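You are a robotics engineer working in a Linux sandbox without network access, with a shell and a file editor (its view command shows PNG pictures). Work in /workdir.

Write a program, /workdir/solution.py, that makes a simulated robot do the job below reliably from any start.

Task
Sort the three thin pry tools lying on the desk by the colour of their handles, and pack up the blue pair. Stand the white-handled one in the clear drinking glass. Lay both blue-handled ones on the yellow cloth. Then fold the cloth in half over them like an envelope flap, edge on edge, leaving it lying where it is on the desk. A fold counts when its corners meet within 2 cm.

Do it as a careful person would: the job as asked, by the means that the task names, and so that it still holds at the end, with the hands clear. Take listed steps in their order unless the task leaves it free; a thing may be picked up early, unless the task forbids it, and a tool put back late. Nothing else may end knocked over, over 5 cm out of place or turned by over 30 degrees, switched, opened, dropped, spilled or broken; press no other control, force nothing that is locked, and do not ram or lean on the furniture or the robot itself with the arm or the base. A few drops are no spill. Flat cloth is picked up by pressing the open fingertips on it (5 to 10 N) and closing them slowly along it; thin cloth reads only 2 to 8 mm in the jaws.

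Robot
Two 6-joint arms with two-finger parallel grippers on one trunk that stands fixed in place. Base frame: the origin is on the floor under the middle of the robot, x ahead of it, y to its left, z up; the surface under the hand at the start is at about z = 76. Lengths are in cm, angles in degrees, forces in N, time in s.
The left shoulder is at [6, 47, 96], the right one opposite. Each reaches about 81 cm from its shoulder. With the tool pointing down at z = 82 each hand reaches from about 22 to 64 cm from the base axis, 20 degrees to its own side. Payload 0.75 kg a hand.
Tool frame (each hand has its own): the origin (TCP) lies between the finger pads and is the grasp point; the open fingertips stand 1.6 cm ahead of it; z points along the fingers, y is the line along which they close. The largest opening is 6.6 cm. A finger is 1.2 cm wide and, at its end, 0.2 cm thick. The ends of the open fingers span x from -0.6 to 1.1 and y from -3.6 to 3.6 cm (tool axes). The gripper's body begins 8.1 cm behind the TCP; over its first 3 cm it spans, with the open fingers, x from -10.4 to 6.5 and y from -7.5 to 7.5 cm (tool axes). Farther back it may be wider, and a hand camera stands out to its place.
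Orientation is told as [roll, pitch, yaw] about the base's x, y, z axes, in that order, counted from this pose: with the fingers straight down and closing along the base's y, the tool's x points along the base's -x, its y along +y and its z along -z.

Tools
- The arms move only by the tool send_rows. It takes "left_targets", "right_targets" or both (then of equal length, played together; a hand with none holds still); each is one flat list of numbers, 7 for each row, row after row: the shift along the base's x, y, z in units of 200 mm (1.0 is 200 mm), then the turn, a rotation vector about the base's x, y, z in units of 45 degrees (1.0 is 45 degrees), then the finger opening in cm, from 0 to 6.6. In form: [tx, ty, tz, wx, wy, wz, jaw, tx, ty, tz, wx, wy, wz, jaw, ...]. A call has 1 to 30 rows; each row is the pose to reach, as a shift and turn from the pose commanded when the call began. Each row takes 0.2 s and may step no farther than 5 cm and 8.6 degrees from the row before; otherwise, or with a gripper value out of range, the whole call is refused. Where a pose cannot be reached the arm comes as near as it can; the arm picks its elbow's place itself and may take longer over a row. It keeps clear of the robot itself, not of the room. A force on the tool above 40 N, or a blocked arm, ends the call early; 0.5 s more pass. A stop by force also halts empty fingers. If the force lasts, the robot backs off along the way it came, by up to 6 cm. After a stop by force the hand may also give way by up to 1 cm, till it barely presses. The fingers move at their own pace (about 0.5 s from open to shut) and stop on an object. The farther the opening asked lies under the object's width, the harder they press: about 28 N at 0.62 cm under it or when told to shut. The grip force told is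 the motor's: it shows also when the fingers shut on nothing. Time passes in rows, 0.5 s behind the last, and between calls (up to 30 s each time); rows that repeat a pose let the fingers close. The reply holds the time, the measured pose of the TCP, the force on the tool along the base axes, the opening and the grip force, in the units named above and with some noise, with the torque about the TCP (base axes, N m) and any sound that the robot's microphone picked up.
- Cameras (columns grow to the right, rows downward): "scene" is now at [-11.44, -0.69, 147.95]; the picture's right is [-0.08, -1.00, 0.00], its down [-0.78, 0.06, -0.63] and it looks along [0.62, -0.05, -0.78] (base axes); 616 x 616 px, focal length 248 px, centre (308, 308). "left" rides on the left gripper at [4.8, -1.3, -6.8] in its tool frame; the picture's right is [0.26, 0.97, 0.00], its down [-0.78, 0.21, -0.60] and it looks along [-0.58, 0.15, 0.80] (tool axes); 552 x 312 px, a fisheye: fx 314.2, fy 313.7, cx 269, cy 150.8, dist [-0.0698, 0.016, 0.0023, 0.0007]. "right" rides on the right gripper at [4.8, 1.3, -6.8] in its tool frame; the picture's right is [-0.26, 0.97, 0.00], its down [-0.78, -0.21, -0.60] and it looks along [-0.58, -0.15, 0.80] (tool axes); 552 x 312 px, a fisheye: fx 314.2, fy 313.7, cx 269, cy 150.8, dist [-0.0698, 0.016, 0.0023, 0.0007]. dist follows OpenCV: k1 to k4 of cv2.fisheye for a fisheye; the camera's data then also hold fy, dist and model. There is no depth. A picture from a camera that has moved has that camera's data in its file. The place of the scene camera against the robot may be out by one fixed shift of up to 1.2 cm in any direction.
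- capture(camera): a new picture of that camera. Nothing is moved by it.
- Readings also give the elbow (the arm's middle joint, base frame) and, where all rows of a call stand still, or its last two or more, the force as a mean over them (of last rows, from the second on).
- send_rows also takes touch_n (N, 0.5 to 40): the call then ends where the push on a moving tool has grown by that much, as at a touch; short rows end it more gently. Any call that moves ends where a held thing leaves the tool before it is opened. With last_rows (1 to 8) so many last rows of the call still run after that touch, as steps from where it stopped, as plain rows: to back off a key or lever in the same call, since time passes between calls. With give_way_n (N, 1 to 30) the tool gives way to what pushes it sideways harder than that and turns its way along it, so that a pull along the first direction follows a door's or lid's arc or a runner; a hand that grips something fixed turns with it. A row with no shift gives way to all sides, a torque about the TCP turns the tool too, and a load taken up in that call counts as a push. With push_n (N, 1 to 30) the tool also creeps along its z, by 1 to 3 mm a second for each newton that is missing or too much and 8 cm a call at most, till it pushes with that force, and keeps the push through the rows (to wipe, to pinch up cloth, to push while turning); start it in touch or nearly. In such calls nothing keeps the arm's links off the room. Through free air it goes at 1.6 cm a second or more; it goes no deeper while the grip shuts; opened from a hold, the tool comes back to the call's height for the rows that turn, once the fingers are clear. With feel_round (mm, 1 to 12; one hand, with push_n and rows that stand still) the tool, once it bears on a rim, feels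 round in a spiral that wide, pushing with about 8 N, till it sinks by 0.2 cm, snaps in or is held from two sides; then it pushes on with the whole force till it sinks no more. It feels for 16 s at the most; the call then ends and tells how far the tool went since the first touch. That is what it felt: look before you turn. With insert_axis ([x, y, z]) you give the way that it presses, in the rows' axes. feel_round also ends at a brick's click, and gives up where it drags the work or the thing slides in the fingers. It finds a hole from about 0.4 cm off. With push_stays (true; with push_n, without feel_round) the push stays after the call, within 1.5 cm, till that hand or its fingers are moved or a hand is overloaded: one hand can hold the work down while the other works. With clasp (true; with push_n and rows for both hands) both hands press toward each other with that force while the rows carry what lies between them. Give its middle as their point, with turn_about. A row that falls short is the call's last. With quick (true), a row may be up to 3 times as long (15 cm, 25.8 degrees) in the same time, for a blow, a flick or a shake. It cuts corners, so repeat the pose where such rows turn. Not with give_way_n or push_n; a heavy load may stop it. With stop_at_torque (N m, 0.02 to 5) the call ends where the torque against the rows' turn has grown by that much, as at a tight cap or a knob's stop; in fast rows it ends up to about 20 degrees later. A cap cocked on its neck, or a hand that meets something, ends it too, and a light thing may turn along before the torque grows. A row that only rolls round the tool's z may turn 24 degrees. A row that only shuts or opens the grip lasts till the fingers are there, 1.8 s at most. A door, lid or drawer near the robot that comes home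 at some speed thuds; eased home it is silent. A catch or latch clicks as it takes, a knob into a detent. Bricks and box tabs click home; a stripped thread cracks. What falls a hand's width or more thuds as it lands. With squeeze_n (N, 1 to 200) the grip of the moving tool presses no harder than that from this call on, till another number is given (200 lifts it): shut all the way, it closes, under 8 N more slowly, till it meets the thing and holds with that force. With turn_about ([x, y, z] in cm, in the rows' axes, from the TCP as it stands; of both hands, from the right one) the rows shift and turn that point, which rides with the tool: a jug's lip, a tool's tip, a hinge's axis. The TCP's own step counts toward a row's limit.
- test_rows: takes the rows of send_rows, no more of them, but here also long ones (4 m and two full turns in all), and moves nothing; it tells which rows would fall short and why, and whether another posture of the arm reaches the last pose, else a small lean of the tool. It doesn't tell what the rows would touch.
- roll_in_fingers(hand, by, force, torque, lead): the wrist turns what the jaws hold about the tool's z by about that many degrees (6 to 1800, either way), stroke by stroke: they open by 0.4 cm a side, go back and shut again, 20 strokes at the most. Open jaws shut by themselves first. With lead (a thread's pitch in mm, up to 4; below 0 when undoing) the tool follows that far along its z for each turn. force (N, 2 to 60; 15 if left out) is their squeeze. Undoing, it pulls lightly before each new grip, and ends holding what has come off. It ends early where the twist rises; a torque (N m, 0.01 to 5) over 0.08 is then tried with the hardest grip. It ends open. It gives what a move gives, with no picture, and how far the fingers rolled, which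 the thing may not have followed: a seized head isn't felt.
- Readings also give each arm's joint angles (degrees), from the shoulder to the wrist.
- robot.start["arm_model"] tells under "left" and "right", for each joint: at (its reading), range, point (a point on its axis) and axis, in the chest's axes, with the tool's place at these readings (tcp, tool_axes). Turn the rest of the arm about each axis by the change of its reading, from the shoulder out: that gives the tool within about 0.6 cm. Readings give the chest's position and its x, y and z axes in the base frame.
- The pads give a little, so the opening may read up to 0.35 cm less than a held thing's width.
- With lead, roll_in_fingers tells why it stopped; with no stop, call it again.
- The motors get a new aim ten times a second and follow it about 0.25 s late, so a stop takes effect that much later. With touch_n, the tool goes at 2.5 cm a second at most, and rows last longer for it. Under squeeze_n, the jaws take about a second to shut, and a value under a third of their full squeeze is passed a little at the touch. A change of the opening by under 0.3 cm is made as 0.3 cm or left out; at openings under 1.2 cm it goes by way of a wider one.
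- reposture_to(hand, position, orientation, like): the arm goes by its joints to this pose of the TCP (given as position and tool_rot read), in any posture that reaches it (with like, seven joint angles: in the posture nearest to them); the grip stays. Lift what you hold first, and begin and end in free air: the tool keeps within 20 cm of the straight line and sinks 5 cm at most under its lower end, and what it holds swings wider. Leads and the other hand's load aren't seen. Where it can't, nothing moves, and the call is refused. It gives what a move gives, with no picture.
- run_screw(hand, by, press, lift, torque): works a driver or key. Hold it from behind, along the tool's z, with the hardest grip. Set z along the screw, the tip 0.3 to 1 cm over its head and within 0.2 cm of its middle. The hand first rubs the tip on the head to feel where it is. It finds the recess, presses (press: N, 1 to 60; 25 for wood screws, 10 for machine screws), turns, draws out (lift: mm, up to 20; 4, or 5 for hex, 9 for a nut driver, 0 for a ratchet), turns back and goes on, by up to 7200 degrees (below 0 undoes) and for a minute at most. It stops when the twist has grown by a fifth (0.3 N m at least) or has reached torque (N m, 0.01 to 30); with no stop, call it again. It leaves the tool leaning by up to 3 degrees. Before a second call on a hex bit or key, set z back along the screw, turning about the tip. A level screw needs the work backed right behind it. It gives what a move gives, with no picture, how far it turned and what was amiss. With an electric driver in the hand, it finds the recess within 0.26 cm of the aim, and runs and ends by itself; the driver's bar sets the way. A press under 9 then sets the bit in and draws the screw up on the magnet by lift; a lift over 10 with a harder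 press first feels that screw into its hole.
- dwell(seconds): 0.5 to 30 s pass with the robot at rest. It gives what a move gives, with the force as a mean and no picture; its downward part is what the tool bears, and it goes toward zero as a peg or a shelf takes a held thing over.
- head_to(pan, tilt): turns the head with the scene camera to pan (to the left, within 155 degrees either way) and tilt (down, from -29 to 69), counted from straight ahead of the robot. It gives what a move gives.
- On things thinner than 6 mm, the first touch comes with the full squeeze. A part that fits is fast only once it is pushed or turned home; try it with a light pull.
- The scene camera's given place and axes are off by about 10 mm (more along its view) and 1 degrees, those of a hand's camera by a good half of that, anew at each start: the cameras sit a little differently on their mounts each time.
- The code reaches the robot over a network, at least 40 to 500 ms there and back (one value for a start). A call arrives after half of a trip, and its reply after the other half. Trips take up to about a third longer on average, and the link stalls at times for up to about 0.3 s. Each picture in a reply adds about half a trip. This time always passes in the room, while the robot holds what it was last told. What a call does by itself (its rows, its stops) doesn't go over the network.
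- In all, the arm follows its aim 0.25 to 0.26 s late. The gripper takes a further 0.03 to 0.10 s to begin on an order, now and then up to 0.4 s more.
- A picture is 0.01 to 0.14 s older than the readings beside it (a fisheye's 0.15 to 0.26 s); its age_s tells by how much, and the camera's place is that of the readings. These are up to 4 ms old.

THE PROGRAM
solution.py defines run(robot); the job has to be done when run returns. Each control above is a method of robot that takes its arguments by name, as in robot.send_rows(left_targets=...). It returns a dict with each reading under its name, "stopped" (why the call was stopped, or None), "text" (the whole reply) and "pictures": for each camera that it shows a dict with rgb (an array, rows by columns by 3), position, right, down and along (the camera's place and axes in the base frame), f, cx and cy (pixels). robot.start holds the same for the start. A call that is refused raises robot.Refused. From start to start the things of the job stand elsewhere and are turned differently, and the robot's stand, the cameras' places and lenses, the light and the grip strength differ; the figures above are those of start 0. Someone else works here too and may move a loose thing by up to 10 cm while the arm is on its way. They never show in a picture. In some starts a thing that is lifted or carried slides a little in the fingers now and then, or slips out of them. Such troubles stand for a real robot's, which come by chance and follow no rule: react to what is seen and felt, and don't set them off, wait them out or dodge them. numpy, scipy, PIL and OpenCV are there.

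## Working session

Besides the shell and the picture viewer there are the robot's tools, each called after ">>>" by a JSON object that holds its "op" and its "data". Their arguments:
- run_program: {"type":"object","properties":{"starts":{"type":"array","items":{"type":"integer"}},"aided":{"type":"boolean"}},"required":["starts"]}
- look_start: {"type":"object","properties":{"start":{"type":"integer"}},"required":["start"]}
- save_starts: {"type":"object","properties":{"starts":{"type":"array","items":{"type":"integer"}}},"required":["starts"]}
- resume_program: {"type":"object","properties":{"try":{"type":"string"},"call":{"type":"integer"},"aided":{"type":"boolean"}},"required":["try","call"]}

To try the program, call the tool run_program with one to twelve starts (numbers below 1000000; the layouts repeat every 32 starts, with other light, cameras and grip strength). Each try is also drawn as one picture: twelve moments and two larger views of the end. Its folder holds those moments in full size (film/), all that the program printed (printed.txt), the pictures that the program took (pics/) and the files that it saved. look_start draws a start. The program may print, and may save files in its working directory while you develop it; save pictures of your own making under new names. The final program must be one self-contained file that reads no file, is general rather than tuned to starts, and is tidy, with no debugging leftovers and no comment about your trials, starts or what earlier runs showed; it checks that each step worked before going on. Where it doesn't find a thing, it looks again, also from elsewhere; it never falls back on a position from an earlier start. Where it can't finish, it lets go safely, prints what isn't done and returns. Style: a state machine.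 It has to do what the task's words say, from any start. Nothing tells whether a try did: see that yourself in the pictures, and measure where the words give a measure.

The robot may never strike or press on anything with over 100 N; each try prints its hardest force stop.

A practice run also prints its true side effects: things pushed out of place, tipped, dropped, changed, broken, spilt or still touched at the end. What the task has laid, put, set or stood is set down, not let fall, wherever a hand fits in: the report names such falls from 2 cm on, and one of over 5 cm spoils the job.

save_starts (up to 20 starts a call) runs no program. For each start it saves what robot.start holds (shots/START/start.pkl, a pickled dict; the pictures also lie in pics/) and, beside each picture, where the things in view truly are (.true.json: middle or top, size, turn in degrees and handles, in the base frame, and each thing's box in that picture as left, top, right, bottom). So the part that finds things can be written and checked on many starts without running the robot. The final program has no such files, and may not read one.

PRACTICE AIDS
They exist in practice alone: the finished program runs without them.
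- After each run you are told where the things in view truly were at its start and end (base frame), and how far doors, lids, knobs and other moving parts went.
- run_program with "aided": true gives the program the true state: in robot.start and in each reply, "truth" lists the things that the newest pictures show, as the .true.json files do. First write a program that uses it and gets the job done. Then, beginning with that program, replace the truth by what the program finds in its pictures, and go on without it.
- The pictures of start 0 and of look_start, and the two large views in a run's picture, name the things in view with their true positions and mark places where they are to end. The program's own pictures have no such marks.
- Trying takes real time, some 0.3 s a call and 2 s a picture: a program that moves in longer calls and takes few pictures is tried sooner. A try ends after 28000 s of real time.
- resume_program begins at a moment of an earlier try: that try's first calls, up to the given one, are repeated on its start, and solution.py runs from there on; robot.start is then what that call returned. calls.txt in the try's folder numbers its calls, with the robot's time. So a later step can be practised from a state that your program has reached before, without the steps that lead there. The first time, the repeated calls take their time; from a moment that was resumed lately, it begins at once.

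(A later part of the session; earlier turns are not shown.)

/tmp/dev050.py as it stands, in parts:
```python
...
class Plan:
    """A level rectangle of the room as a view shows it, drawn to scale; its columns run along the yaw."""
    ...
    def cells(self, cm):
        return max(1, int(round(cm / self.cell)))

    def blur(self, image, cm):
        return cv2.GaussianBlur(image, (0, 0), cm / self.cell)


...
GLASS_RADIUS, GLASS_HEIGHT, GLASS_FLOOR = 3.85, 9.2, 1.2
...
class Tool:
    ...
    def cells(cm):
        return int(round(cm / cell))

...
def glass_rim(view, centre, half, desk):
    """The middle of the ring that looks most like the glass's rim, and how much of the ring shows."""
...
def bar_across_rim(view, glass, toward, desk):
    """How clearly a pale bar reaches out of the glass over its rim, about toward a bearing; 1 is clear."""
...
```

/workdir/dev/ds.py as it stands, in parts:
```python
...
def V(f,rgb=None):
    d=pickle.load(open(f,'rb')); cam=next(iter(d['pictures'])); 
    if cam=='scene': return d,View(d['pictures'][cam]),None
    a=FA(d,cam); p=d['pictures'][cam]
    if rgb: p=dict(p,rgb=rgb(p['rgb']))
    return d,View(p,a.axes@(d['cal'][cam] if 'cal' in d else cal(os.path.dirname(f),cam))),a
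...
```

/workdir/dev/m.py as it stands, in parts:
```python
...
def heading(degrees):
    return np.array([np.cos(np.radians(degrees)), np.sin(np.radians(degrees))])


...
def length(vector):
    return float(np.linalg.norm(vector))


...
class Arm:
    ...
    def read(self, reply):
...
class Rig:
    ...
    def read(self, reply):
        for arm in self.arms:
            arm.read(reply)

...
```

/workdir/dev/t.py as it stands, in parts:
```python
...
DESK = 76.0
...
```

```bash
cd /workdir; cat dev/v0.py dev/v1.py dev/v2.py
```

```text
# ---------------------------------------------------------------- pictures

def balanced(rgb):
    """The picture with its colour cast taken out, judged by its brightest pale parts."""
    low, high = rgb.min(axis=-1), rgb.max(axis=-1)
    pale = (low > 0.7 * high) & (high > 120.0)
    if pale.mean() < 0.02:
        return rgb
    white = np.median(rgb[pale & (low >= np.median(low[pale]))], axis=0)
    return rgb * (white.mean() / white)


class View:
    """A picture together with the camera that took it, shifted and turned to where that truly sits."""

    def __init__(self, picture, shift=0.0, turn=np.eye(3)):
        self.rgb = balanced(np.asarray(picture["rgb"], np.float32))
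        self.origin = np.array(picture["position"], float) + shift
        self.axes = turn @ np.array([picture[key] for key in ("right", "down", "along")], float)
        self.focal = np.array([picture["f"], picture.get("fy", picture["f"])])
        self.centre = np.array([picture["cx"], picture["cy"]])
        self.dist = picture.get("dist")

    def pixels(self, points):
        local = (np.asarray(points, float) - self.origin) @ self.axes.T
        if self.dist is None:
            scale = 1.0 / np.maximum(local[..., 2], 1e-3)
        else:
            radius = np.hypot(local[..., 0], local[..., 1]) + 1e-9
            angle = np.minimum(np.arctan2(radius, local[..., 2]), 1.5)
            scale = angle * np.polyval([*self.dist[::-1], 1.0], angle ** 2) / radius
        return local[..., :2] * scale[..., None] * self.focal + self.centre

    def sample(self, points):
        """The colours at a grid of points in the room, and which of the points are in the picture."""
        pixels = self.pixels(points).astype(np.float32)
        inside = np.all((pixels >= 0) & (pixels <= np.array(self.rgb.shape[1::-1]) - 1), axis=-1)
        return cv2.remap(self.rgb, pixels, None, cv2.INTER_LINEAR, borderMode=cv2.BORDER_REPLICATE), inside


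class Plan:
    """A level rectangle of the room as a view shows it, drawn to scale; its columns run along the yaw."""

    def __init__(self, view, centre, half, z, cell, yaw=0.0):
        self.cell = cell
        self.along, self.across = (np.arange(-round(h / cell), round(h / cell) + 1) * cell
                                   for h in np.broadcast_to(half, 2))
        self.xy = (np.asarray(centre[:2]) + self.along[None, :, None] * heading(yaw)
                   + self.across[:, None, None] * heading(yaw + 90.0))
        self.rgb, self.seen = view.sample(np.dstack([self.xy, np.full(self.xy.shape[:2], z)]))

    def cells(self, cm):
        return max(1, int(round(cm / self.cell)))

    def blur(self, image, cm):
        return cv2.GaussianBlur(image, (0, 0), cm / self.cell)


def yellow(rgb):
    red, green, blue = np.moveaxis(rgb, -1, 0)
    return (red > 70) & (green < 1.1 * red) & (green > 0.58 * red) & (blue < 0.58 * green)


def blueness(rgb):
    red, green, blue = np.moveaxis(rgb, -1, 0)
    return np.minimum(blue - red, 3.0 * (blue - 0.85 * green)) / (blue + 25.0)


def dark(rgb):
    return rgb.max(axis=-1) < 75


def camera_shift(view, arm):
    """How far a hand's camera sits from its given place, in the tool frame, judged by the fingertips."""
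    brightness = cv2.GaussianBlur(view.rgb[..., :2].max(axis=-1), (0, 0), 0.8)
    tips, found = [], []
    for side in (-1.0, 1.0):
        tip = arm.tcp + arm.axes @ [0.4, side * (arm.gap / 2 + 0.05), FINGERTIP[2]]
        expected = view.pixels(tip)
        outward = view.pixels(tip + arm.axes @ [0.3, -0.1 * side, 0.3]) - expected
        rows, columns = np.indices(brightness.shape)
        window = np.hypot(columns - expected[0], rows - expected[1]) < 80
        finger, ground = np.percentile(brightness[window], [4, 70])
        parts, _ = ndimage.label(ndimage.binary_opening(brightness < 0.6 * finger + 0.4 * ground))
        shape = np.isin(parts, [p for p in np.unique(parts[-1]) if p]) & window
        if ground < finger + 50 or not shape.any():
            return None
        points = np.argwhere(shape)[:, ::-1]
        apex = points[np.argmax(points @ outward)]
        if not 0.03 < shape[np.hypot(columns - apex[0], rows - apex[1]) < 14].mean() < 0.36:
            return None
        tips.append(tip)
        found.append(apex + outward / length(outward))
    fit = optimize.least_squares(lambda s: (view.pixels(np.array(tips) - arm.axes @ s) - found).ravel(), np.zeros(3))
    return fit.x if np.abs(fit.fun).max() < 4.0 and length(fit.x) < 3.0 else None


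# ---------------------------------------------------------------- finding things

TOOL_LENGTH, HANDLE_LENGTH, TOOL_RADIUS = 13.4, 7.4, 0.35
GLASS_RADIUS, GLASS_HEIGHT, GLASS_FLOOR = 3.85, 9.2, 1.2
CLOTH_THICKNESS = 0.35


class Tool:
    """A pry tool lying flat; its yaw points from the handle to the blade."""

    def __init__(self, middle, yaw, score):
        self.middle, self.yaw, self.score = np.asarray(middle, float), yaw, score

    def point(self, from_butt):
        return self.middle + (from_butt - TOOL_LENGTH / 2) * heading(self.yaw)


def thin_lines(rgb, cell):
    """How clearly, from 0 to 1, each cell lies on a thin line that runs along the rows."""
    def cells(cm):
        return int(round(cm / cell))

    def smooth(image, cm):
        return cv2.GaussianBlur(image, (1, 0), 0.01, sigmaY=cm / cell)

    light = cv2.blur(np.log(rgb[..., ::2] + 30.0), (cells(1.2) | 1, 1))
    ridge = cv2.dilate(np.abs(smooth(light, 0.07) - smooth(light, 0.35)), np.ones((cells(0.6) | 1, 1), np.uint8))
    beside = np.roll(ridge, cells(1.5), 0), np.roll(ridge, -cells(1.5), 0)
    level = smooth(light, 0.2)
    step = np.abs(np.roll(level, cells(1.0), 0) - np.roll(level, -cells(1.0), 0))
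    clear = ridge - 1.5 * np.minimum(*beside) - 0.25 * step - 0.003
    return np.clip(np.maximum(clear[..., 0], clear[..., 1]) / 0.015, 0.0, 1.0)


def blue_tools(view, centre, half, desk, cell):
    plan = Plan(view, centre, half, desk + TOOL_RADIUS, cell)
    blue = plan.blur(blueness(plan.rgb), 0.06) * plan.seen
    parts, _ = ndimage.label(blue > 0.2, np.ones((3, 3)))
    tools = []
    for label, box in enumerate(ndimage.find_objects(parts), 1):
        inside = parts[box] == label
        if inside.sum() * cell ** 2 < 1.0:
            continue
        points = plan.xy[box][inside & (blue[box] > 0.45 * blue[box][inside].max())]
        middle = points.mean(axis=0)
        spread, axes = np.linalg.eigh(np.cov(points.T))
        width, extent = np.sqrt(12.0 * np.abs(spread))
        handles = 1 if width * extent < 7.6 else 2      # two that touch show as one patch
        cut_off = not plan.seen[ndimage.binary_dilation(parts == label, iterations=2)].all()
        if not ((2.8 if cut_off else 4.5) < extent < 7.0 + 2.5 * handles and width < 1.5 * handles):
            continue
        strip = Plan(view, middle, (11.0, 2.5), desk + TOOL_RADIUS, 0.1, bearing(axes[:, 1]))
        line = (thin_lines(strip.rgb, strip.cell) * strip.seen)[np.abs(strip.across) < 0.25].max(axis=0)
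        blade = {sign: line[np.abs(sign * strip.along - extent / 2 - 3.0) < 2.3].mean() for sign in (-1, 1)}
        sign = max(blade, key=blade.get)
        joint = middle + sign * axes[:, 1] * extent / 2
        tools += handles * [Tool(joint - sign * axes[:, 1] * (HANDLE_LENGTH - TOOL_LENGTH / 2),
                                 bearing(sign * axes[:, 1]), blade[sign] - blade[-sign])]
    return tools


def white_tool_along(view, middle, yaw, desk):
    """Fits a white-handled tool to a line seen near the given one."""
    best = None
    for turn in np.arange(-6.0, 6.1, 1.0):
        strip = Plan(view, middle, (12.0, 2.5), desk + TOOL_RADIUS, 0.05, yaw + turn)
        known = strip.seen & ~dark(strip.blur(strip.rgb, 0.3))
        light = np.log(strip.rgb[..., 2] + 30.0)
        body = np.abs(strip.along) < TOOL_LENGTH / 2
        bands = light - cv2.blur(light, (1, strip.cells(1.0) | 1))
        sharp = np.abs(cv2.blur(bands * known, (strip.cells(5.0) | 1, 1))) ** 2
        sharp = ndimage.gaussian_filter1d(sharp[:, body].mean(axis=1), 0.2 / strip.cell)
        row = np.argmax(sharp * (np.abs(strip.across) < 0.8))
        if best is None or sharp[row] > best[0]:
            best = sharp[row], strip, known, light, row, yaw + turn
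    _, strip, known, light, row, yaw = best
    off = np.abs(strip.across - strip.across[row])
    sides = [np.abs(strip.across - strip.across[row] - side) < 0.3 for side in (-1.1, 1.1)]
    beside = body & known[sides[0] | sides[1]].all(axis=0)
    left, right = (np.log(strip.rgb[side].mean(axis=0) + 30.0) for side in sides)
    if beside.sum() * strip.cell < 3.0 or np.percentile(np.abs(left - right).max(axis=1)[beside], 65) > 0.15:
        return None
    known = known[off < 0.6].all(axis=0)
    line = thin_lines(strip.rgb, strip.cell)[off < 0.15].max(axis=0)
    bar = light[off < 0.2].mean(axis=0) - light[(off > 0.38) & (off < 0.65)].mean(axis=0)
    paler = np.ptp(left + right, axis=1) / 2 - np.ptp(np.log(strip.rgb[off < 0.2].mean(axis=0) + 30.0), axis=1)
    bar = np.clip(bar / 0.06, -1.0, 1.0) + 2.0 * np.clip(paler - 0.3, 0.0, 0.6)
    fits = []
    for sign in (-1.0, 1.0):
        for offset in np.arange(-3.0, 3.01, 0.1):
            s = sign * (strip.along - offset) + TOOL_LENGTH / 2
            handle, blade = known & (s > 0) & (s < HANDLE_LENGTH), known & (s > HANDLE_LENGTH) & (s < TOOL_LENGTH)
            beyond = known & (np.abs(s - TOOL_LENGTH / 2 - np.sign(s) * (TOOL_LENGTH / 2 + 1.5)) < 1.2)
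            if min(handle.sum(), blade.sum()) * strip.cell > 3.0:
                score = (0.3 * line[handle].mean() + 0.4 * line[blade].mean()
                         + 0.2 * (bar[handle].mean() - bar[blade].mean()) - line[beyond].sum() * strip.cell / 6.0)
                fits.append((score, sign, offset, strip.rgb[off < 0.2][:, handle].reshape(-1, 3)))
    if not fits:
        return None
    score, sign, offset, colours = max(fits, key=lambda fit: fit[0])
    colour = np.percentile(colours, 30, axis=0)
    if colour.min() < max(0.72 * colour.max(), 0.65 * np.percentile(strip.rgb[strip.seen].max(axis=1), 75)):
        return None
    middle = middle + offset * heading(yaw) + strip.across[row] * heading(yaw + 90.0)
    return Tool(middle, wrap(yaw + 90.0 - 90.0 * sign), score)


def white_tools(view, centre, half, desk):
    plan = Plan(view, centre, half, desk + TOOL_RADIUS, 0.1)
    size = len(plan.along)
    usable = plan.seen & ~dark(plan.blur(plan.rgb, 0.3)) & (plan.blur(blueness(plan.rgb), 0.4) < 0.1)
    layers = np.dstack([plan.rgb, usable]).astype(np.float32)
    lines = []
    for yaw in np.arange(0.0, 180.0, 4.0):
        turn = cv2.getRotationMatrix2D((size // 2, size // 2), yaw, 1.0)
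        turned = cv2.warpAffine(layers, turn, (size, size), borderMode=cv2.BORDER_CONSTANT)
        line = thin_lines(turned[..., :3], plan.cell) * cv2.erode(turned[..., 3], np.ones((9, 1), np.uint8))
        score = (2.0 * cv2.blur(line, (plan.cells(TOOL_LENGTH), 5))
                 - 1.3 * cv2.blur(line, (plan.cells(1.3 * TOOL_LENGTH), 5)))
        for _ in range(2):
            _, peak, _, (column, row) = cv2.minMaxLoc(score)
            middle = centre + plan.along[column] * heading(yaw) + plan.across[row] * heading(yaw + 90.0)
            lines.append((peak, middle, yaw))
            cv2.circle(score, (column, row), plan.cells(3.0), 0.0, -1)
    distinct = []
    for peak, middle, yaw in sorted(lines, key=lambda found: -found[0]):
        if peak > 0.35 and len(distinct) < 6 and all(length(middle - other) > 2.0 for other, _ in distinct):
            distinct.append((middle, yaw))
    tools = [white_tool_along(view, middle, yaw, desk) for middle, yaw in distinct]
    return sorted((tool for tool in tools if tool), key=lambda tool: -tool.score)


def glass_rim(view, centre, half, desk):
    """The middle of the ring that looks most like the glass's rim, and how much of the ring shows."""
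    plan = Plan(view, centre, half + GLASS_RADIUS + 0.5, desk + GLASS_HEIGHT, 0.1)
    light = np.log(plan.rgb[..., 1] + 30.0)
    known = (plan.seen & ~ndimage.binary_dilation(dark(plan.blur(plan.rgb, 0.35)), iterations=4)).astype(np.float32)
    light = plan.blur(light, 0.09)
    xx, yy, xy = (cv2.Sobel(light, cv2.CV_32F, *order, ksize=3) / 4.0 for order in ((2, 0), (0, 2), (1, 1)))
    margin = plan.cells(GLASS_RADIUS + 0.5)
    angles = np.arange(0.0, 360.0, 5.0)
    ridges = []
    for c, s in map(heading, angles[:len(angles) // 2]):
        across = c * c * xx + 2 * c * s * xy + s * s * yy
        along = s * s * xx - 2 * c * s * xy + c * c * yy
        ridges.append(np.clip((across - 2.0 * np.abs(along)) / 0.012, 0.0, 1.0) * known)
    best = (None, 0.0)
    for radius in GLASS_RADIUS + np.arange(-0.3, 0.31, 0.075):
        votes = weight = 0.0
        for index, angle in enumerate(angles):
            dx, dy = np.round(radius / plan.cell * heading(angle)).astype(int)
            part = np.s_[margin + dy:len(light) - margin + dy, margin + dx:len(light) - margin + dx]
            votes = votes + ridges[index % len(ridges)][part]
            weight = weight + known[part]
        share = votes / np.maximum(weight, 0.7 * len(angles))
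        row, column = np.unravel_index(np.argmax(share), share.shape)
        if share[row, column] > best[1]:
            best = (plan.xy[margin + row, margin + column], float(share[row, column]))
    return best


def behind_glass(view, point, glass, desk):
    """Whether a view shows a point of the desk through the glass."""
    shares = np.linspace(0.0, GLASS_HEIGHT / (view.origin[Z] - desk), 8)
    return any(length(point + share * (view.origin[XY] - point) - glass) < GLASS_RADIUS + 0.7 for share in shares)


def bar_across_rim(view, glass, toward, desk):
    """How clearly a pale bar reaches out of the glass over its rim, about toward a bearing; 1 is clear."""
    best = 0.0
    for angle in toward + np.arange(-70.0, 71.0, 2.5):
        for turn in np.arange(-30.0, 31.0, 7.5):
            on_rim = glass + GLASS_RADIUS * heading(angle)
            strip = Plan(view, on_rim, (2.6, 1.0), desk + GLASS_HEIGHT, 0.07, angle + turn)
            light = np.log(strip.rgb[..., 2] + 30.0)
            bands = light - cv2.blur(light, (1, strip.cells(0.7) | 1))
            bands = bands[np.abs(strip.across) < 0.55]
            inner, outer = (np.median(bands[:, sign * strip.along > 0.4], axis=1) for sign in (-1, 1))
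            rim = light[:, np.abs(strip.along) < 0.4].min(axis=1)
            gap = min(rim[np.abs(strip.across) < 0.2].mean() - rim[sign * strip.across > 0.6].mean()
                      for sign in (-1, 1))
            if strip.seen.all():
                best = max(best, min(inner.std() / 0.02, outer.std() / 0.02, gap / 0.3))
    return best


def find_cloth(view, desk):
    """The corners of the largest solid yellow patch on the desk, counterclockwise, or None."""
    plan = Plan(view, (40.0, 0.0), (60.0, 110.0), desk + CLOTH_THICKNESS, 0.25)
    patch = ndimage.binary_fill_holes(yellow(plan.rgb) & plan.seen)
    disc = cv2.getStructuringElement(cv2.MORPH_ELLIPSE, (plan.cells(2.5) | 1,) * 2)
    parts, count = ndimage.label(cv2.morphologyEx(patch.astype(np.uint8), cv2.MORPH_OPEN, disc))
    best = (None, 0.0)
    for label in range(1, count + 1):
        points = plan.xy[parts == label].astype(np.float32)
        box = cv2.minAreaRect(points)
        area = len(points) * plan.cell ** 2
        solid = area / max(np.prod(box[1]), 1.0)
        if area > 250.0 and solid > 0.75 and max(box[1]) < 45.0 and area * solid ** 4 > best[1]:
            best = (cv2.boxPoints(box).astype(float), area * solid ** 4)
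    return best[0]


def is_square(corners):
    sides = np.linalg.norm(np.roll(corners, 1, axis=0) - corners, axis=1)
    return sides.min() > 0.88 * sides.max()


def trailing_corner(view, middle, ahead, size, desk):
    """The corner of a part-folded cloth that still points out beyond the fold, or None."""
    plan = Plan(view, middle, 0.75 * size, desk + CLOTH_THICKNESS, 0.2, ahead)
    parts, _ = ndimage.label(ndimage.binary_opening(yellow(plan.rgb) & plan.seen, iterations=2))
    near_half = parts[np.abs(plan.across) < size / 4][:, np.abs(plan.along + size / 4) < size / 4]
    if not near_half.any():
        return None
    cloth = parts == 1 + np.argmax(np.bincount(near_half.ravel())[1:])
    rows = np.flatnonzero(cloth.sum(axis=1) > plan.cells(size / 4))
    if len(rows) < plan.cells(size / 2):
        return None
    far = len(plan.along) - 1 - np.argmax(cloth[rows, ::-1], axis=1)
    tip = int(np.median(np.flatnonzero(far == far.max())))
    if far[tip] - np.percentile(far, 30) < plan.cells(2.5) or min(tip, len(rows) - tip) < plan.cells(3.0):
        return None
    return plan.xy[rows[tip], far[tip]]


def is_folded(view, size, desk):
    """Whether the cloth shows as a plain rectangle of half its size, with no tool and no loose edge on it."""
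    corners = find_cloth(view, desk)
    if corners is None:
        return False
    short, long = sorted(np.diff(corners[:3], axis=0), key=length)
    plan = Plan(view, corners.mean(axis=0), (length(long) / 2 - 2.5, length(short) / 2 - 2.5),
                desk + CLOTH_THICKNESS, 0.2, bearing(long))
    shade = ndimage.gaussian_filter(plan.rgb[..., :2].mean(axis=2), (1, 3))
    crease = np.percentile(1.0 - shade / ndimage.grey_closing(shade, size=(plan.cells(1.8), 1)), 99)
    return (abs(length(short) / size - 0.5) < 0.09 and length(long) > 0.9 * size
            and yellow(plan.rgb).mean() > 0.995 and crease < 0.065)


def cloth_corner(view, near, outward, z, half=5.0, by_finger=True):
    """The tip of the cloth farthest along a bearing and the way that it points, or None where it is hidden."""
    plan = Plan(view, near, half, z, 0.05, outward)
    cloth = ndimage.binary_opening(yellow(plan.rgb) & plan.seen, iterations=2)
    parts, count = ndimage.label(cloth)
    inner = np.bincount(parts[:, plan.along < 0.0].ravel(), minlength=count + 1)[1:]
    if not count or inner.max() * plan.cell ** 2 < 2.0:
        return None
    rows, columns = np.nonzero(parts == 1 + np.argmax(inner))
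    tip = columns >= columns.max() - 2
    point = plan.xy[rows[tip], columns[tip]].mean(axis=0) + 0.15 * heading(outward)
    around = Plan(view, point, 0.4, z, 0.05, outward)
    behind = Plan(view, point - 1.2 * heading(outward), 0.35, z, 0.05, outward)
    if (columns.max() > len(plan.along) - 4 or not around.seen.all() or by_finger and finger(around.rgb).mean() > 0.1
            or yellow(behind.rgb).mean() < 0.7):
        return None
    body = plan.xy[rows, columns]
    return point, bearing(point - body[np.linalg.norm(body - point, axis=1) < 3.0].mean(axis=0))


def finger(rgb):
    return dark(rgb) & (rgb[..., 1] < 1.25 * rgb[..., 0] + 8.0)
```

```bash
cd /workdir; ls runs | tail -30; ls runs/074_start907 runs/074_start1298; cat runs/074_start1298/printed.txt | head -80; cat dev/ds.py; cat dev/mk2.sh; cat dev/d.py; cat dev/p.py
```

```text
066_start1106
066_start1138
066_start587
066_start619
066_start651
066_start683
066_start715
066_start747
066_start978
068_start747
069_start619
069_start747
070_start747
071_start587
071_start747
072_start587
072_start747
073_start747
074_start1170
074_start1202
074_start1234
074_start1266
074_start1298
074_start1330
074_start747
074_start779
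074_start843
074_start875
074_start907
074_start939
runs/074_start1298:
calls.txt
cap_00_seecloth_scene.pkl
cap_01_seecloth_scene.pkl
cap_02_checkcamera_right.pkl
cap_03_seecorner_right.pkl
cap_04_viewsround_right.pkl
cap_05_seeglass_right.pkl
cap_06_viewsround_right.pkl
cap_07_findtool_right.pkl
cap_08_pick_right.pkl
cap_09_pick_right.pkl
cap_10_seeglass_right.pkl
cap_11_steer_scene.pkl
cap_12_seeglass_right.pkl
cap_13_seeglass_right.pkl
cap_14_seeglass_right.pkl
cap_15_viewsround_right.pkl
cap_16_viewsround_right.pkl
cap_17_viewsround_right.pkl
cap_18_viewsround_right.pkl
cap_19_viewsround_right.pkl
cap_20_viewsround_right.pkl
cap_21_viewsround_right.pkl
cap_22_viewsround_right.pkl
cap_23_seeglass_right.pkl
cap_24_seeglass_right.pkl
cap_25_seeglass_right.pkl
cap_26_viewsround_right.pkl
cap_27_viewsround_right.pkl
cap_28_viewsround_right.pkl
cap_29_viewsround_right.pkl
cap_30_viewsround_right.pkl
cap_31_viewsround_right.pkl
cap_32_viewsround_right.pkl
cap_33_viewsround_right.pkl
cap_34_seeglass_right.pkl
cap_35_seeglass_right.pkl
cap_36_seeglass_right.pkl
cap_37_viewsround_right.pkl
cap_38_viewsround_right.pkl
cap_39_viewsround_right.pkl
cap_40_viewsround_right.pkl
cap_41_viewsround_right.pkl
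cap_42_viewsround_right.pkl
cap_43_viewsround_right.pkl
cap_44_viewsround_right.pkl
cap_45_seeglass_right.pkl
cap_46_seeglass_right.pkl
cap_47_seeglass_right.pkl
cap_48_viewsround_right.pkl
cap_49_viewsround_right.pkl
cap_50_viewsround_right.pkl
cap_51_viewsround_right.pkl
cap_52_viewsround_right.pkl
cap_53_viewsround_right.pkl
cap_54_viewsround_right.pkl
cap_55_viewsround_right.pkl
cap_56_viewsround_right.pkl
cap_57_findtool_right.pkl
cap_58_pick_right.pkl
cap_59_pick_right.pkl
cap_60_layblue_right.pkl
cap_61_checkblue_right.pkl
cap_62_viewsround_right.pkl
cap_63_findtool_right.pkl
cap_64_pick_right.pkl
cap_65_pick_right.pkl
cap_66_layblue_right.pkl
cap_67_checkblue_right.pkl
cap_68_checkcloth_scene.pkl
cap_69_seecorner_right.pkl
cap_70_comedownon_right.pkl
cap_71_comedownon_right.pkl
cap_72_press_right.pkl
cap_73_pinched_right.pkl
cap_74_report_scene.pkl
cap_75_report_scene.pkl
cap_76_landflap_right.pkl
cap_77_landflap_right.pkl
cap_78_landflap_right.pkl
cap_79_report_scene.pkl
cap_80_report_scene.pkl
cap_81_checkcloth_scene.pkl
cap_82_seecorner_right.pkl
cap_83_comedownon_right.pkl
cap_84_comedownon_right.pkl
cap_85_press_right.pkl
cap_86_pinched_right.pkl
cap_87_report_scene.pkl
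cap_88_report_scene.pkl
cap_89_landflap_right.pkl
cap_90_landflap_right.pkl
cap_91_landflap_right.pkl
cap_92_report_scene.pkl
cap_93_report_scene.pkl
cap_94_checkcloth_scene.pkl
cap_95_checkfold_scene.pkl
film
film.png
log.txt
pics
press.txt
printed.txt
solution.py

runs/074_start907:
calls.txt
cap_00_seecloth_scene.pkl
cap_01_seecloth_scene.pkl
cap_02_checkcamera_right.pkl
cap_03_seecorner_right.pkl
cap_04_viewsround_right.pkl
cap_05_seeglass_right.pkl
cap_06_seeglass_right.pkl
cap_07_viewsround_right.pkl
cap_08_findtool_right.pkl
cap_09_pick_right.pkl
cap_10_pick_right.pkl
cap_11_seeglass_right.pkl
cap_12_steer_scene.pkl
cap_13_seeglass_right.pkl
cap_14_viewsround_right.pkl
cap_15_findtool_right.pkl
cap_16_pick_right.pkl
cap_17_pick_right.pkl
cap_18_layblue_right.pkl
cap_19_checkblue_right.pkl
cap_20_viewsround_right.pkl
cap_21_findtool_right.pkl
cap_22_pick_right.pkl
cap_23_pick_right.pkl
cap_24_layblue_right.pkl
cap_25_checkblue_right.pkl
cap_26_checkcloth_scene.pkl
cap_27_seecorner_right.pkl
cap_28_comedownon_right.pkl
cap_29_comedownon_right.pkl
cap_30_press_right.pkl
cap_31_pinched_right.pkl
cap_32_report_scene.pkl
cap_33_report_scene.pkl
cap_34_landflap_right.pkl
cap_35_landflap_right.pkl
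cap_36_landflap_right.pkl
cap_37_report_scene.pkl
cap_38_report_scene.pkl
cap_39_checkcloth_scene.pkl
cap_40_seecorner_right.pkl
cap_41_comedownon_right.pkl
cap_42_comedownon_right.pkl
cap_43_press_right.pkl
cap_44_pinched_right.pkl
cap_45_report_scene.pkl
cap_46_report_scene.pkl
cap_47_landflap_right.pkl
cap_48_landflap_right.pkl
cap_49_landflap_right.pkl
cap_50_report_scene.pkl
cap_51_report_scene.pkl
cap_52_checkcloth_scene.pkl
cap_53_checkfold_scene.pkl
film
film.png
log.txt
pics
press.txt
printed.txt
solution.py
"data set of hand views with the true flat tools"
import os,sys; os.chdir('/workdir'); exec(open('dev/h.py').read())
def V(f,rgb=None):
    d=pickle.load(open(f,'rb')); cam=next(iter(d['pictures'])); 
    if cam=='scene': return d,View(d['pictures'][cam]),None
    a=FA(d,cam); p=d['pictures'][cam]
    if rgb: p=dict(p,rgb=rgb(p['rgb']))
    return d,View(p,a.axes@(d['cal'][cam] if 'cal' in d else cal(os.path.dirname(f),cam))),a
def white_home(f):
    st=int(f.split('start')[1].split('/')[0])%32
    return (np.array([59.4,-32.6]),-45.) if st in(11,18) else (np.array([30.3,24.-5*(st==25)]),0.)
def shown(v,a,m,yaw):
    s=Plan(v,m,(7.2,0.8),76.35,0.2,yaw); return s.seen.all() and dark(s.blur(s.rgb,0.3)).mean()<0.02
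if __name__=='__main__':
    out=[]
    for f in sorted(glob.glob('runs/*/cap_*_left.pkl')+glob.glob('runs/*/cap_*_right.pkl')):
        try: d,v,a=V(f)
        except Exception as e: continue
        m,yaw=white_home(f); T=[t for t in d.get('truth') or [] if t['name']=='pry tool']
        if T and yaw<0: pass
        w=[t for t in T if length(np.array(t['centre'][:2])-m)<0.7]
        if w and shown(v,a,m,yaw): out.append(f)
    json.dump(out,open('dev/white.json','w')); print(len(out),len({f.split('/')[1].split('start')[1] for f in out}))
#!/bin/bash
cd /workdir; rm -rf dev/tick; mkdir -m 777 dev/tick; cd dev; cat m.py v0.py v1.py v2.py $(for n in "$@"; do echo $n.py; done) quiet.py > ../solution.py; python3 -m py_compile ../solution.py

import pickle, os, sys
np.set_printoptions(precision=1, suppress=True, linewidth=200)
def ticket(kind):
    for i in range(100):
        try: os.mkdir(f'/workdir/dev/tick/{kind}{i}'); return i
        except FileExistsError: pass
class Spy:
    def __init__(s,r): s.r=r; s.start=r.start; s.Refused=r.Refused; s.last=r.start; s.n=0; s.job=None; s.truth=None
    def __getattr__(s,k): return getattr(s.r,k)
    def send_rows(s,**k): s.last=s.r.send_rows(**k); return s.last
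    def capture(s,camera):
        r=s.r.capture(camera=camera); f=sys._getframe(1)
        while f.f_code.co_name in('look','look_from','see_scene','<genexpr>','<dictcomp>'): f=f.f_back
        s.truth=r.get('truth')
        pickle.dump({**s.last,**r,'cal':{a.side:a.camera_shift for a in s.job.rig.arms}},open(f"cap_{s.n:02d}_{f.f_code.co_name.replace('_','')}_{camera}.pkl",'wb')); s.n+=1
        return r
def report(job,tag):
    job.robot.capture(camera='scene'); T=job.robot.truth
    if not T: return
    for t in T:
        if 'cloth' in t['name']:
            c=np.array(t['own_corners']); f=job.cloth.ahead; E=np.array([[*heading(f),0],[*heading(f+90),0],[0,0,1]])
            if tag=='pinched': print(*[f'g{a.gap}/{g.askew:.0f}/{g.inset:.1f}' for a,g in job.grips.items()],end=' '); job.c0=getattr(job,'c0',np.array([t for t in job.robot.start['truth'] if 'cloth' in t['name']][0]['own_corners']) if any('cloth' in t['name'] for t in job.robot.start['truth']) else c)
            elif tag=='arch': print('arch',np.array([(E@(c[k]-job.c0[k]))[0] for k in (0,1)]),E@(c[2]-c[1]) if job.landed else '',end=' ')
            elif tag=='held': print(tag,E@(c[3]-c[0]),E@(c[2]-c[1]),'tip',*[(E@(c[3 if g.side>0 else 2]-a.at[XYZ]))[:2] for a,g in job.grips.items()],end=' ')
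            else: print(tag,E@(c[3]-c[0]),E@(c[2]-c[1]),round(length(c[3]-c[0]),1),round(length(c[2]-c[1]),1),'drag',(E@(c[0]-job.c0[0]))[:2],(E@(c[1]-job.c0[1]))[:2],end=' ')
def hook(name,after):
    old=getattr(Job,name)
    def new(self,*a):
        r=old(self,*a); after(self); return r
    new.__name__=name; setattr(Job,name,new)
_pinch=Job.pinch
def pinched(self,arm,grip): _pinch(self,arm,grip); self.robot.capture(camera=arm.side)
Job.pinch=pinched
hook('pinch_corners',lambda j:report(j,'pinched'))
hook('carry_flap',lambda j:report(j,'arch'))
hook('land_flap',lambda j:report(j,'held'))
hook('release_flap',lambda j:report(j,'LAID'))
_press=Rig.press
def press(self,arm,spot,force):
    L=[]; sh=self.shift
    def shift(a,by,**k): sh(a,by,**k); L.append(np.r_[a.at[XYZ]-spot,a.lag[Z],a.force])
    self.shift=shift
    try:
        _press(self,arm,spot,force)
        if force>5: self.robot.capture(camera=arm.side)
    finally:
        del self.shift; open('press.txt','a').write(f'{arm.side} {spot} yaw {arm.aim[YAW]:.0f} lean {length(arm.aim[LEAN]):.0f}\n'+np.array2string(np.array(L),precision=2)+'\n')
Rig.press=press
_ease=Rig.ease
def ease(self,arm):
    z=arm.at[Z]; _ease(self,arm); self.ez=z
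Rig.ease=ease
_exp=Job.expect_held
def exp(self):
    _exp(self)
Job.expect_held=exp
_steer=Rig.steer
def steer(self,goals,*a,**k):
    pl=self.play
    def play(p): pl(p); self.fmax=max(getattr(self,'fmax',0),*[a.force[2] for a in p])
    self.play=play
    try: _steer(self,goals,*a,**k)
    finally:
        del self.play
        if k:
            arm=next(iter(goals)); self.robot.capture(camera='scene'); T=[t for t in self.robot.truth or [] if 'pry' in t['name'] and t['tilt']<60]
            print('foot',T[0]['foot_top_z'][0] if T else '?',arm.at[XYZ]-goals[arm],arm.force,end=' ')
Rig.steer=steer
hook('finish',lambda j:print('fmax',getattr(j.rig,'fmax',0)))
def aligned(j):
    T=[np.array(t['own_corners']) for t in j.robot.start.get('truth') or [] if 'cloth' in t['name']]
    if T: c=j.cloth; print('al',round(np.degrees(Rotation.from_matrix(j.scene_turn).magnitude()),1),round(max(length(T[0][k,:2]-q) for k,q in enumerate((c.near_corner(1),c.near_corner(-1),c.far_corner(-1),c.far_corner(1)))),1),end=' ')
hook('align_scene_camera',aligned)
_gp=Job.grasp_pose
def gp(self,h,y):
    q=_gp(self,h,y)
    if length(q[LEAN])>1: print(f'lean{q[LEAN]@heading(y):.0f}',end=' ')
    return q
Job.grasp_pose=gp
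SLIP=None; PRE=None
_play=Rig.play
def play(self,paths):
    "dev only: lets go at a given row of a given state"
    global SLIP
    if SLIP:
        f=sys._getframe(1); names=[]
        while f: names.append(f.f_code.co_name); f=f.f_back
        if SLIP[0] in names:
            n=max(len(p) for p in paths.values())
            if n<=SLIP[1]: SLIP=(SLIP[0],SLIP[1]-n,*SLIP[2:])
            else:
                k=SLIP[1]; arm=next(a for a in paths if len(SLIP)<3 or a.side==SLIP[2]); SLIP=None
                if k: _play(self,{a:p[:k] for a,p in paths.items()})
                _play(self,{arm:[changed(arm.aim,jaw=j) for j in (1.6,1.6,1.6,0.,0.,0.,0.)]})
                for a in paths: a.aim=a.at.copy()
                print('z',round(arm.at[Z]-DESK),end=' '); raise Setback('SIM SLIP')
    _play(self,paths)
Rig.play=play
_fg=Job.find_glass
def find_glass(self):
    "dev only: first puts a tool somewhere else"
    global PRE
    r=_fg(self)
    if PRE:
        colour,rel,far,left,yaw=PRE; arm,rig=self.arm,self.rig
        self.pick(colour); PRE=None; yaw+=self.cloth.ahead
        xy=(self.glass if rel=='glass' else self.picked_at[XY])+self.cloth.vector(far,left)
        q=pose(xy,self.picked_at[Z]+0.2,yaw,jaw=0.0); l=0
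        while arm.stretch(q)>REACH and l<30: l+=3; q[LEAN]=l*heading(yaw)
        if rel=='glass': q[LEAN]=8*heading(yaw)
        rig.travel(arm,changed(q,z=LOW+3),CLEAR); rig.steer({arm:q[XYZ]+[0,0,1.9*length(q[LEAN])/10]},0.6); rig.grip([arm],[1.3,1.6,2.,2.]); rig.shift(arm,(0,0,10.),1.5); print('PRE',end=' ')
    return r
Job.find_glass=find_glass
STOP=None
PARA=[{}]; PAR=[{}]; PAR1=[{}]; ONLY_FOLD=False
def run(robot):
    one=robot.start['head pan, tilt'][0]<-25 or robot.start['right_position'][1]<-30; ask=any('glass' in t['name'] and '49.1, 15.3' in str(t) for t in robot.start.get('truth') or []); k=ticket('one' if one else 'ask' if ask else 'two'); P=PAR1 if one else PARA if ask else PAR; p=P[k%len(P)]; print(k,' '.join(f'{a}={b}' for a,b in p.items()))
    for key,v in p.items():
        if key[-1] in '012': n=['SECOND_CORNER','FIRST_CORNER','BOTH_CORNERS'][int(key[-1])]; globals()[n]=globals()[n]._replace(**{key[:-1]:v})
        else: globals()[key]=v
    spy=Spy(robot); job=Job(spy); spy.job=job
    if ONLY_FOLD: job.pick_white=job.check_cloth; job.todo=job.todo[2:]
    if STOP: setattr(job,STOP,None)
    job.run()
PAR1=[{}]
```

```bash
cd /workdir; cat runs/074_start1298/log.txt | head -40; cat dev/h.py; cat > dev/q1.py <<'E'
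exec(open('/workdir/dev/ds.py').read().split("if __name__")[0])
from PIL import Image
ims=[]
for n in (12,13,14,23,24,25,45,46,47):
    f=glob.glob(f'runs/074_start1298/cap_{n:02d}_*')[0]
    d,v,a=V(f)
    T=[t for t in d['truth'] if 'glass' in t['name']]
    g0=np.array(T[0]['centre'][:2]) if 'centre' in T[0] else np.array(T[0]['top'][:2])
    g,share=glass_rim(v,g0,11.,DESK)
    print(n,g,share,[round(bar_across_rim(v,g,t,DESK),2) for t in (45,0,-45,-90,90,180)])
    ims.append(np.clip(v.rgb,0,255).astype(np.uint8))
print([t for t in d['truth'] if 'pry' in t['name']])
Image.fromarray(np.vstack([np.hstack(ims[i:i+3]) for i in (0,3,6)])).save('dev/a.png')
E
python3 dev/q1.py
```

```text
4 
al 2.0 1.1 foot 77.3 [ 0.  -0.  -0.1] [-17.1   4.4   3.8] check_white: the white tool is not to be seen in the glass
check_white: the white tool is not to be seen in the glass
check_white: the white tool is not to be seen in the glass
g0.71/0/0.7 arch [1.8 0.1]  held [ 25.4 -16.1   0.2] [3.3 0.1 2.7] tip [ 0.9 -1.3] LAID [ 25.4 -16.1   0.2] [ 2.1 -2.2  1.7] 30.0 3.4 drag [1.8 0.1] [0.1 0.1] g0.25/0/0.0 arch [ 1.8 -0. ] [ 1.3 -1.8  0.4] held [ 1.6 -1.8  2.9] [-0.3  0.7  0.5] tip [-0.4 -0.3] LAID [0.6 0.2 0.7] [-0.3  0.7  0.5] 1.0 0.9 drag [1.2 0.1] [-0.2  0.2] Done.
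fmax 7.9
"harness: loads m.py + v*.py and captures"
import pickle,glob,os,sys,json,time
exec(''.join(open(f'/workdir/dev/{n}.py').read() for n in ('m','v0','v1','v2') if os.path.exists(f'/workdir/dev/{n}.py')))
np.set_printoptions(precision=2, suppress=True, linewidth=200)
class FA:
    def __init__(s,d,side):
        s.side=side; s.aim=pose((0,0),0,0); Arm.read(s,d)
def load(f,cam=None):
    d=pickle.load(open(f,'rb')); cam=cam or next(iter(d['pictures'])); return d,d['pictures'][cam],(FA(d,cam) if cam!='scene' else None)
def name(f): return f.split('/')[-2].replace('_start',':')+':'+os.path.basename(f)[4:-4]
_cal={}
def cal(run,side):
    if (run,side) not in _cal:
        S=[]
        for f in sorted(glob.glob(f'{run}/cap_*_{side}.pkl')):
            d,p,a=load(f)
            if a.gap>6:
                s=camera_shift(View(p),a)
                if s is not None: S.append(s)
        _cal[run,side]=np.median(S,0) if S else np.zeros(3)
    return _cal[run,side]
def view(f):
    d,p,a=load(f)
    return d,(View(p,a.axes@cal(os.path.dirname(f),a.side)) if a else View(p)),a
def u8(im): return np.ascontiguousarray(np.clip(im,0,255).astype(np.uint8)[...,::-1]) if im.ndim==3 else cv2.cvtColor(np.clip(im,0,255).astype(np.uint8),cv2.COLOR_GRAY2BGR)
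def mont(ims,cols,labels=None):
    H=max(i.shape[0] for i in ims); W=max(i.shape[1] for i in ims); out=np.zeros((H*(-(-len(ims)//cols)),W*cols,3),np.uint8)
    for k,i in enumerate(ims):
        y,x=k//cols*H,k%cols*W; out[y:y+i.shape[0],x:x+i.shape[1]]=i
        if labels: cv2.putText(out,labels[k],(x+2,y+11),0,0.38,(0,0,255),1)
    cv2.imwrite('/workdir/dev/a.png',out)Traceback (most recent call last):
  File "/workdir/dev/q1.py", line 9, in <module>
    g,share=glass_rim(v,g0,11.,DESK)
                               ^^^^
NameError: name 'DESK' is not defined
```

```bash
cd /workdir; sed -i 's/^from PIL/DESK=76.\nfrom PIL/' dev/q1.py; python3 dev/q1.py
```

```text
12 [ 64.9 -50. ] 0.8722061965849203 [np.float32(0.61), np.float32(0.61), np.float32(0.61), np.float32(0.87), np.float32(0.32), np.float32(0.87)]
13 [ 64.9 -49.9] 0.8665592112880085 [np.float32(1.01), np.float32(1.01), np.float32(0.38), np.float32(1.09), np.float32(1.01), np.float32(1.09)]
14 [ 64.7 -50. ] 0.8631610926632035 [np.float32(0.39), np.float32(0.39), np.float32(0.47), np.float32(0.68), np.float32(0.12), np.float32(0.68)]
23 [ 64.8 -50. ] 0.8804552254014841 [np.float32(0.38), np.float32(0.44), np.float32(0.49), np.float32(1.21), np.float32(0.14), np.float32(1.21)]
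24 [ 64.9 -49.9] 0.8508822865861817 [np.float32(0.81), np.float32(0.81), np.float32(0.51), np.float32(1.51), np.float32(0.81), np.float32(1.51)]
25 [ 64.7 -50. ] 0.8816398054123594 [np.float32(0.36), np.float32(0.36), np.float32(0.36), np.float32(0.79), np.float32(0.12), np.float32(0.79)]
45 [ 64.8 -50. ] 0.9375699192416742 [np.float32(0.86), np.float32(0.86), np.float32(0.5), np.float32(1.11), np.float32(0.86), np.float32(1.11)]
46 [ 65.  -49.9] 0.880242631442483 [np.float32(0.5), np.float32(0.5), np.float32(0.5), np.float32(1.31), np.float32(0.32), np.float32(1.31)]
47 [ 64.7 -50. ] 0.903748845281124 [np.float32(0.35), np.float32(0.35), np.float32(0.69), np.float32(0.74), np.float32(0.16), np.float32(0.74)]
[{'name': 'pry tool', 'centre': [65.2, -48.6, 82.6], 'size': [0.7, 0.7, 13.5], 'yaw': 70.0, 'tilt': 38, 'foot_top_z': [77.1, 88.2]}, {'name': 'pry tool', 'centre': [56.0, -36.2, 76.4], 'size': [0.7, 0.7, 13.5], 'yaw': -135.0, 'tilt': 90, 'foot_top_z': [76.0, 76.7]}, {'name': 'pry tool', 'centre': [52.5, -39.8, 76.4], 'size': [0.7, 0.7, 13.5], 'yaw': -135.0, 'tilt': 90, 'foot_top_z': [76.0, 76.7]}]
```

View /workdir/dev/a.png

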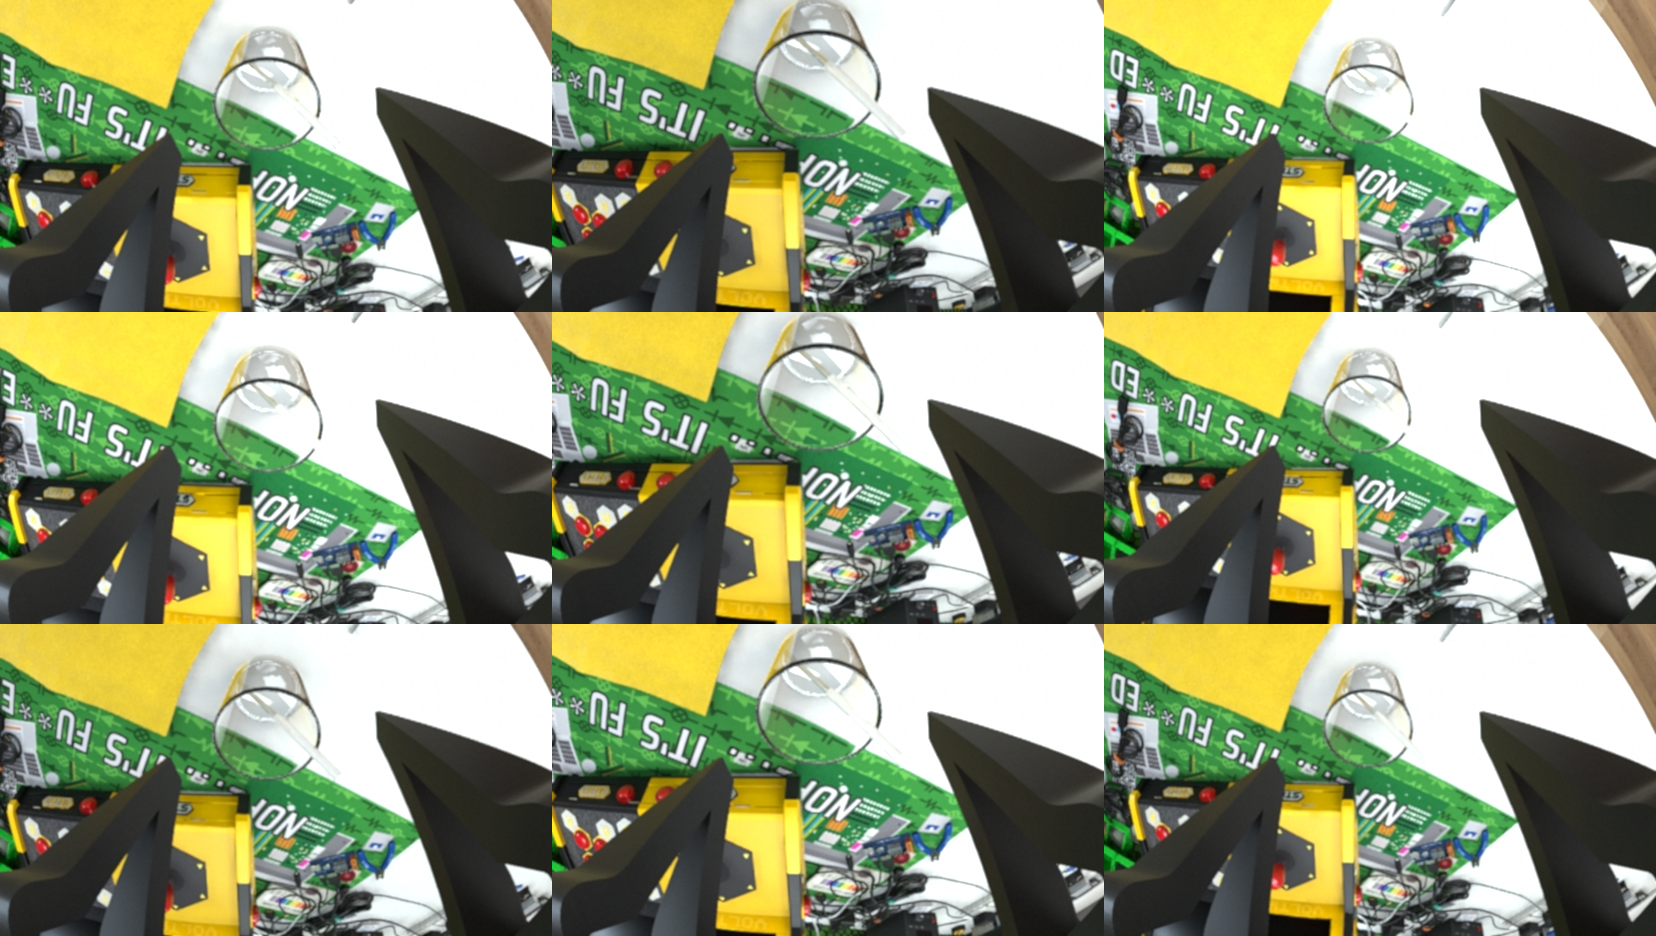

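```bash
cd /workdir; cat > dev/q2.py <<'E'
exec(open('/workdir/dev/ds.py').read().split("if __name__")[0])
DESK=76.
from multiprocessing import Pool
def parts(view, glass, toward, desk):
    best=0; bg=0; bi=0
    for angle in toward + np.arange(-70.0, 71.0, 2.5):
        for turn in np.arange(-30.0, 31.0, 7.5):
            on_rim = glass + GLASS_RADIUS * heading(angle)
            strip = Plan(view, on_rim, (2.6, 1.0), desk + GLASS_HEIGHT, 0.07, angle + turn)
            light = np.log(strip.rgb[..., 2] + 30.0)
            bands = light - cv2.blur(light, (1, strip.cells(0.7) | 1))
            bands = bands[np.abs(strip.across) < 0.55]
            inner, outer = (np.median(bands[:, sign * strip.along > 0.4], axis=1) for sign in (-1, 1))
            rim = light[:, np.abs(strip.along) < 0.4].min(axis=1)
            gap = min(rim[np.abs(strip.across) < 0.2].mean() - rim[sign * strip.across > 0.6].mean() for sign in (-1, 1))
            if strip.seen.all():
                best = max(best, min(inner.std() / 0.02, outer.std() / 0.02, gap / 0.3))
                bg=max(bg,gap/0.3)
                sat=[np.median(strip.rgb[:, sign*strip.along>0.4].min(axis=-1))>240 for sign in (-1,1)]
                bi=max(bi,min(9 if sat[0] else inner.std()/0.02, 9 if sat[1] else outer.std()/0.02, gap/0.3))
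    return best,bg,bi
def one(f):
    try: d,v,a=V(f)
    except Exception: return
    if not d.get('truth') or a.gap<5: return
    G=[t for t in d['truth'] if 'glass' in t['name']]
    if not G: return
    g0=np.array((G[0].get('centre') or G[0].get('top'))[:2])
    g,share=glass_rim(v,g0,6.,DESK)
    if share<0.55: return
    pos=any(t['name']=='pry tool' and t['tilt']<60 and length(np.array(t['centre'][:2])-g0)<4 for t in d['truth'])
    st=int(f.split('start')[1].split('/')[0])%32
    return f,pos,*parts(v,g,45. if st in(11,18) else 90.,DESK)
F=sorted(f for f in glob.glob('runs/0[4-7]*/cap_*_seeglass_*.pkl'))
print(len(F))
R=[r for r in Pool(8).map(one,F) if r]
pickle.dump(R,open('/tmp/R.pkl','wb'))
for pos in (True,False):
    A=np.array([r[2:] for r in R if r[1]==pos]); print(pos,len(A)); print(np.percentile(A,[0,2,5,10,25,50,75,90,95,98,100],axis=0).T)
for r in R:
    if r[1] and r[2]<1.1: print(r[0],np.array(r[2:]))
E
nproc; time python3 dev/q2.py
```

```text
2
475
True 154
[[0.35 0.4  0.59 0.85 1.32 1.92 3.71 4.23 4.45 4.5  4.98]
 [0.7  1.56 1.77 2.02 2.66 3.46 3.91 4.38 4.46 4.66 4.98]
 [0.7  0.76 1.04 1.25 1.49 2.03 3.71 4.23 4.45 4.5  4.98]]
False 185
[[0.05 0.12 0.15 0.19 0.36 0.49 0.65 0.78 0.86 0.93 1.09]
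 [0.2  0.34 0.39 0.45 0.56 0.75 1.02 1.26 1.49 1.7  1.91]
 [0.08 0.12 0.16 0.19 0.38 0.53 0.69 0.86 1.   1.29 1.76]]
runs/047_start338/cap_11_seeglass_right.pkl [0.88 3.56 0.88]
runs/060_start466/cap_12_seeglass_right.pkl [0.74 3.57 0.74]
runs/060_start626/cap_12_seeglass_right.pkl [0.93 2.86 1.06]
runs/066_start1042/cap_12_seeglass_right.pkl [1.03 1.91 1.91]
runs/066_start1106/cap_12_seeglass_right.pkl [0.98 1.82 1.82]
runs/066_start1138/cap_12_seeglass_right.pkl [0.76 0.79 0.76]
runs/066_start1138/cap_13_seeglass_right.pkl [0.7 0.7 0.7]
runs/066_start1138/cap_14_seeglass_right.pkl [1.02 1.02 1.02]
runs/074_start1202/cap_12_seeglass_right.pkl [0.72 2.25 0.72]
runs/074_start1202/cap_13_seeglass_right.pkl [1.06 2.22 1.06]
runs/074_start1202/cap_14_seeglass_right.pkl [0.85 2.12 0.85]
runs/074_start1298/cap_12_seeglass_right.pkl [0.61 1.87 1.87]
runs/074_start1298/cap_13_seeglass_right.pkl [1.01 2.04 2.04]
runs/074_start1298/cap_14_seeglass_right.pkl [0.39 1.69 1.69]
runs/074_start1298/cap_23_seeglass_right.pkl [0.38 1.77 1.77]
runs/074_start1298/cap_24_seeglass_right.pkl [0.81 2.16 2.16]
runs/074_start1298/cap_25_seeglass_right.pkl [0.36 1.71 1.71]
runs/074_start1298/cap_34_seeglass_right.pkl [0.54 1.99 1.99]
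runs/074_start1298/cap_35_seeglass_right.pkl [0.5 2.1 2.1]
runs/074_start1298/cap_36_seeglass_right.pkl [0.43 1.82 1.82]
runs/074_start1298/cap_45_seeglass_right.pkl [0.86 1.87 1.87]
runs/074_start1298/cap_46_seeglass_right.pkl [0.5  2.04 2.04]
runs/074_start1298/cap_47_seeglass_right.pkl [0.35 1.75 1.75]
runs/074_start1330/cap_12_seeglass_right.pkl [0.85 2.55 0.85]
real	1m20.006s
user	2m34.873s
sys	0m2.246s
```

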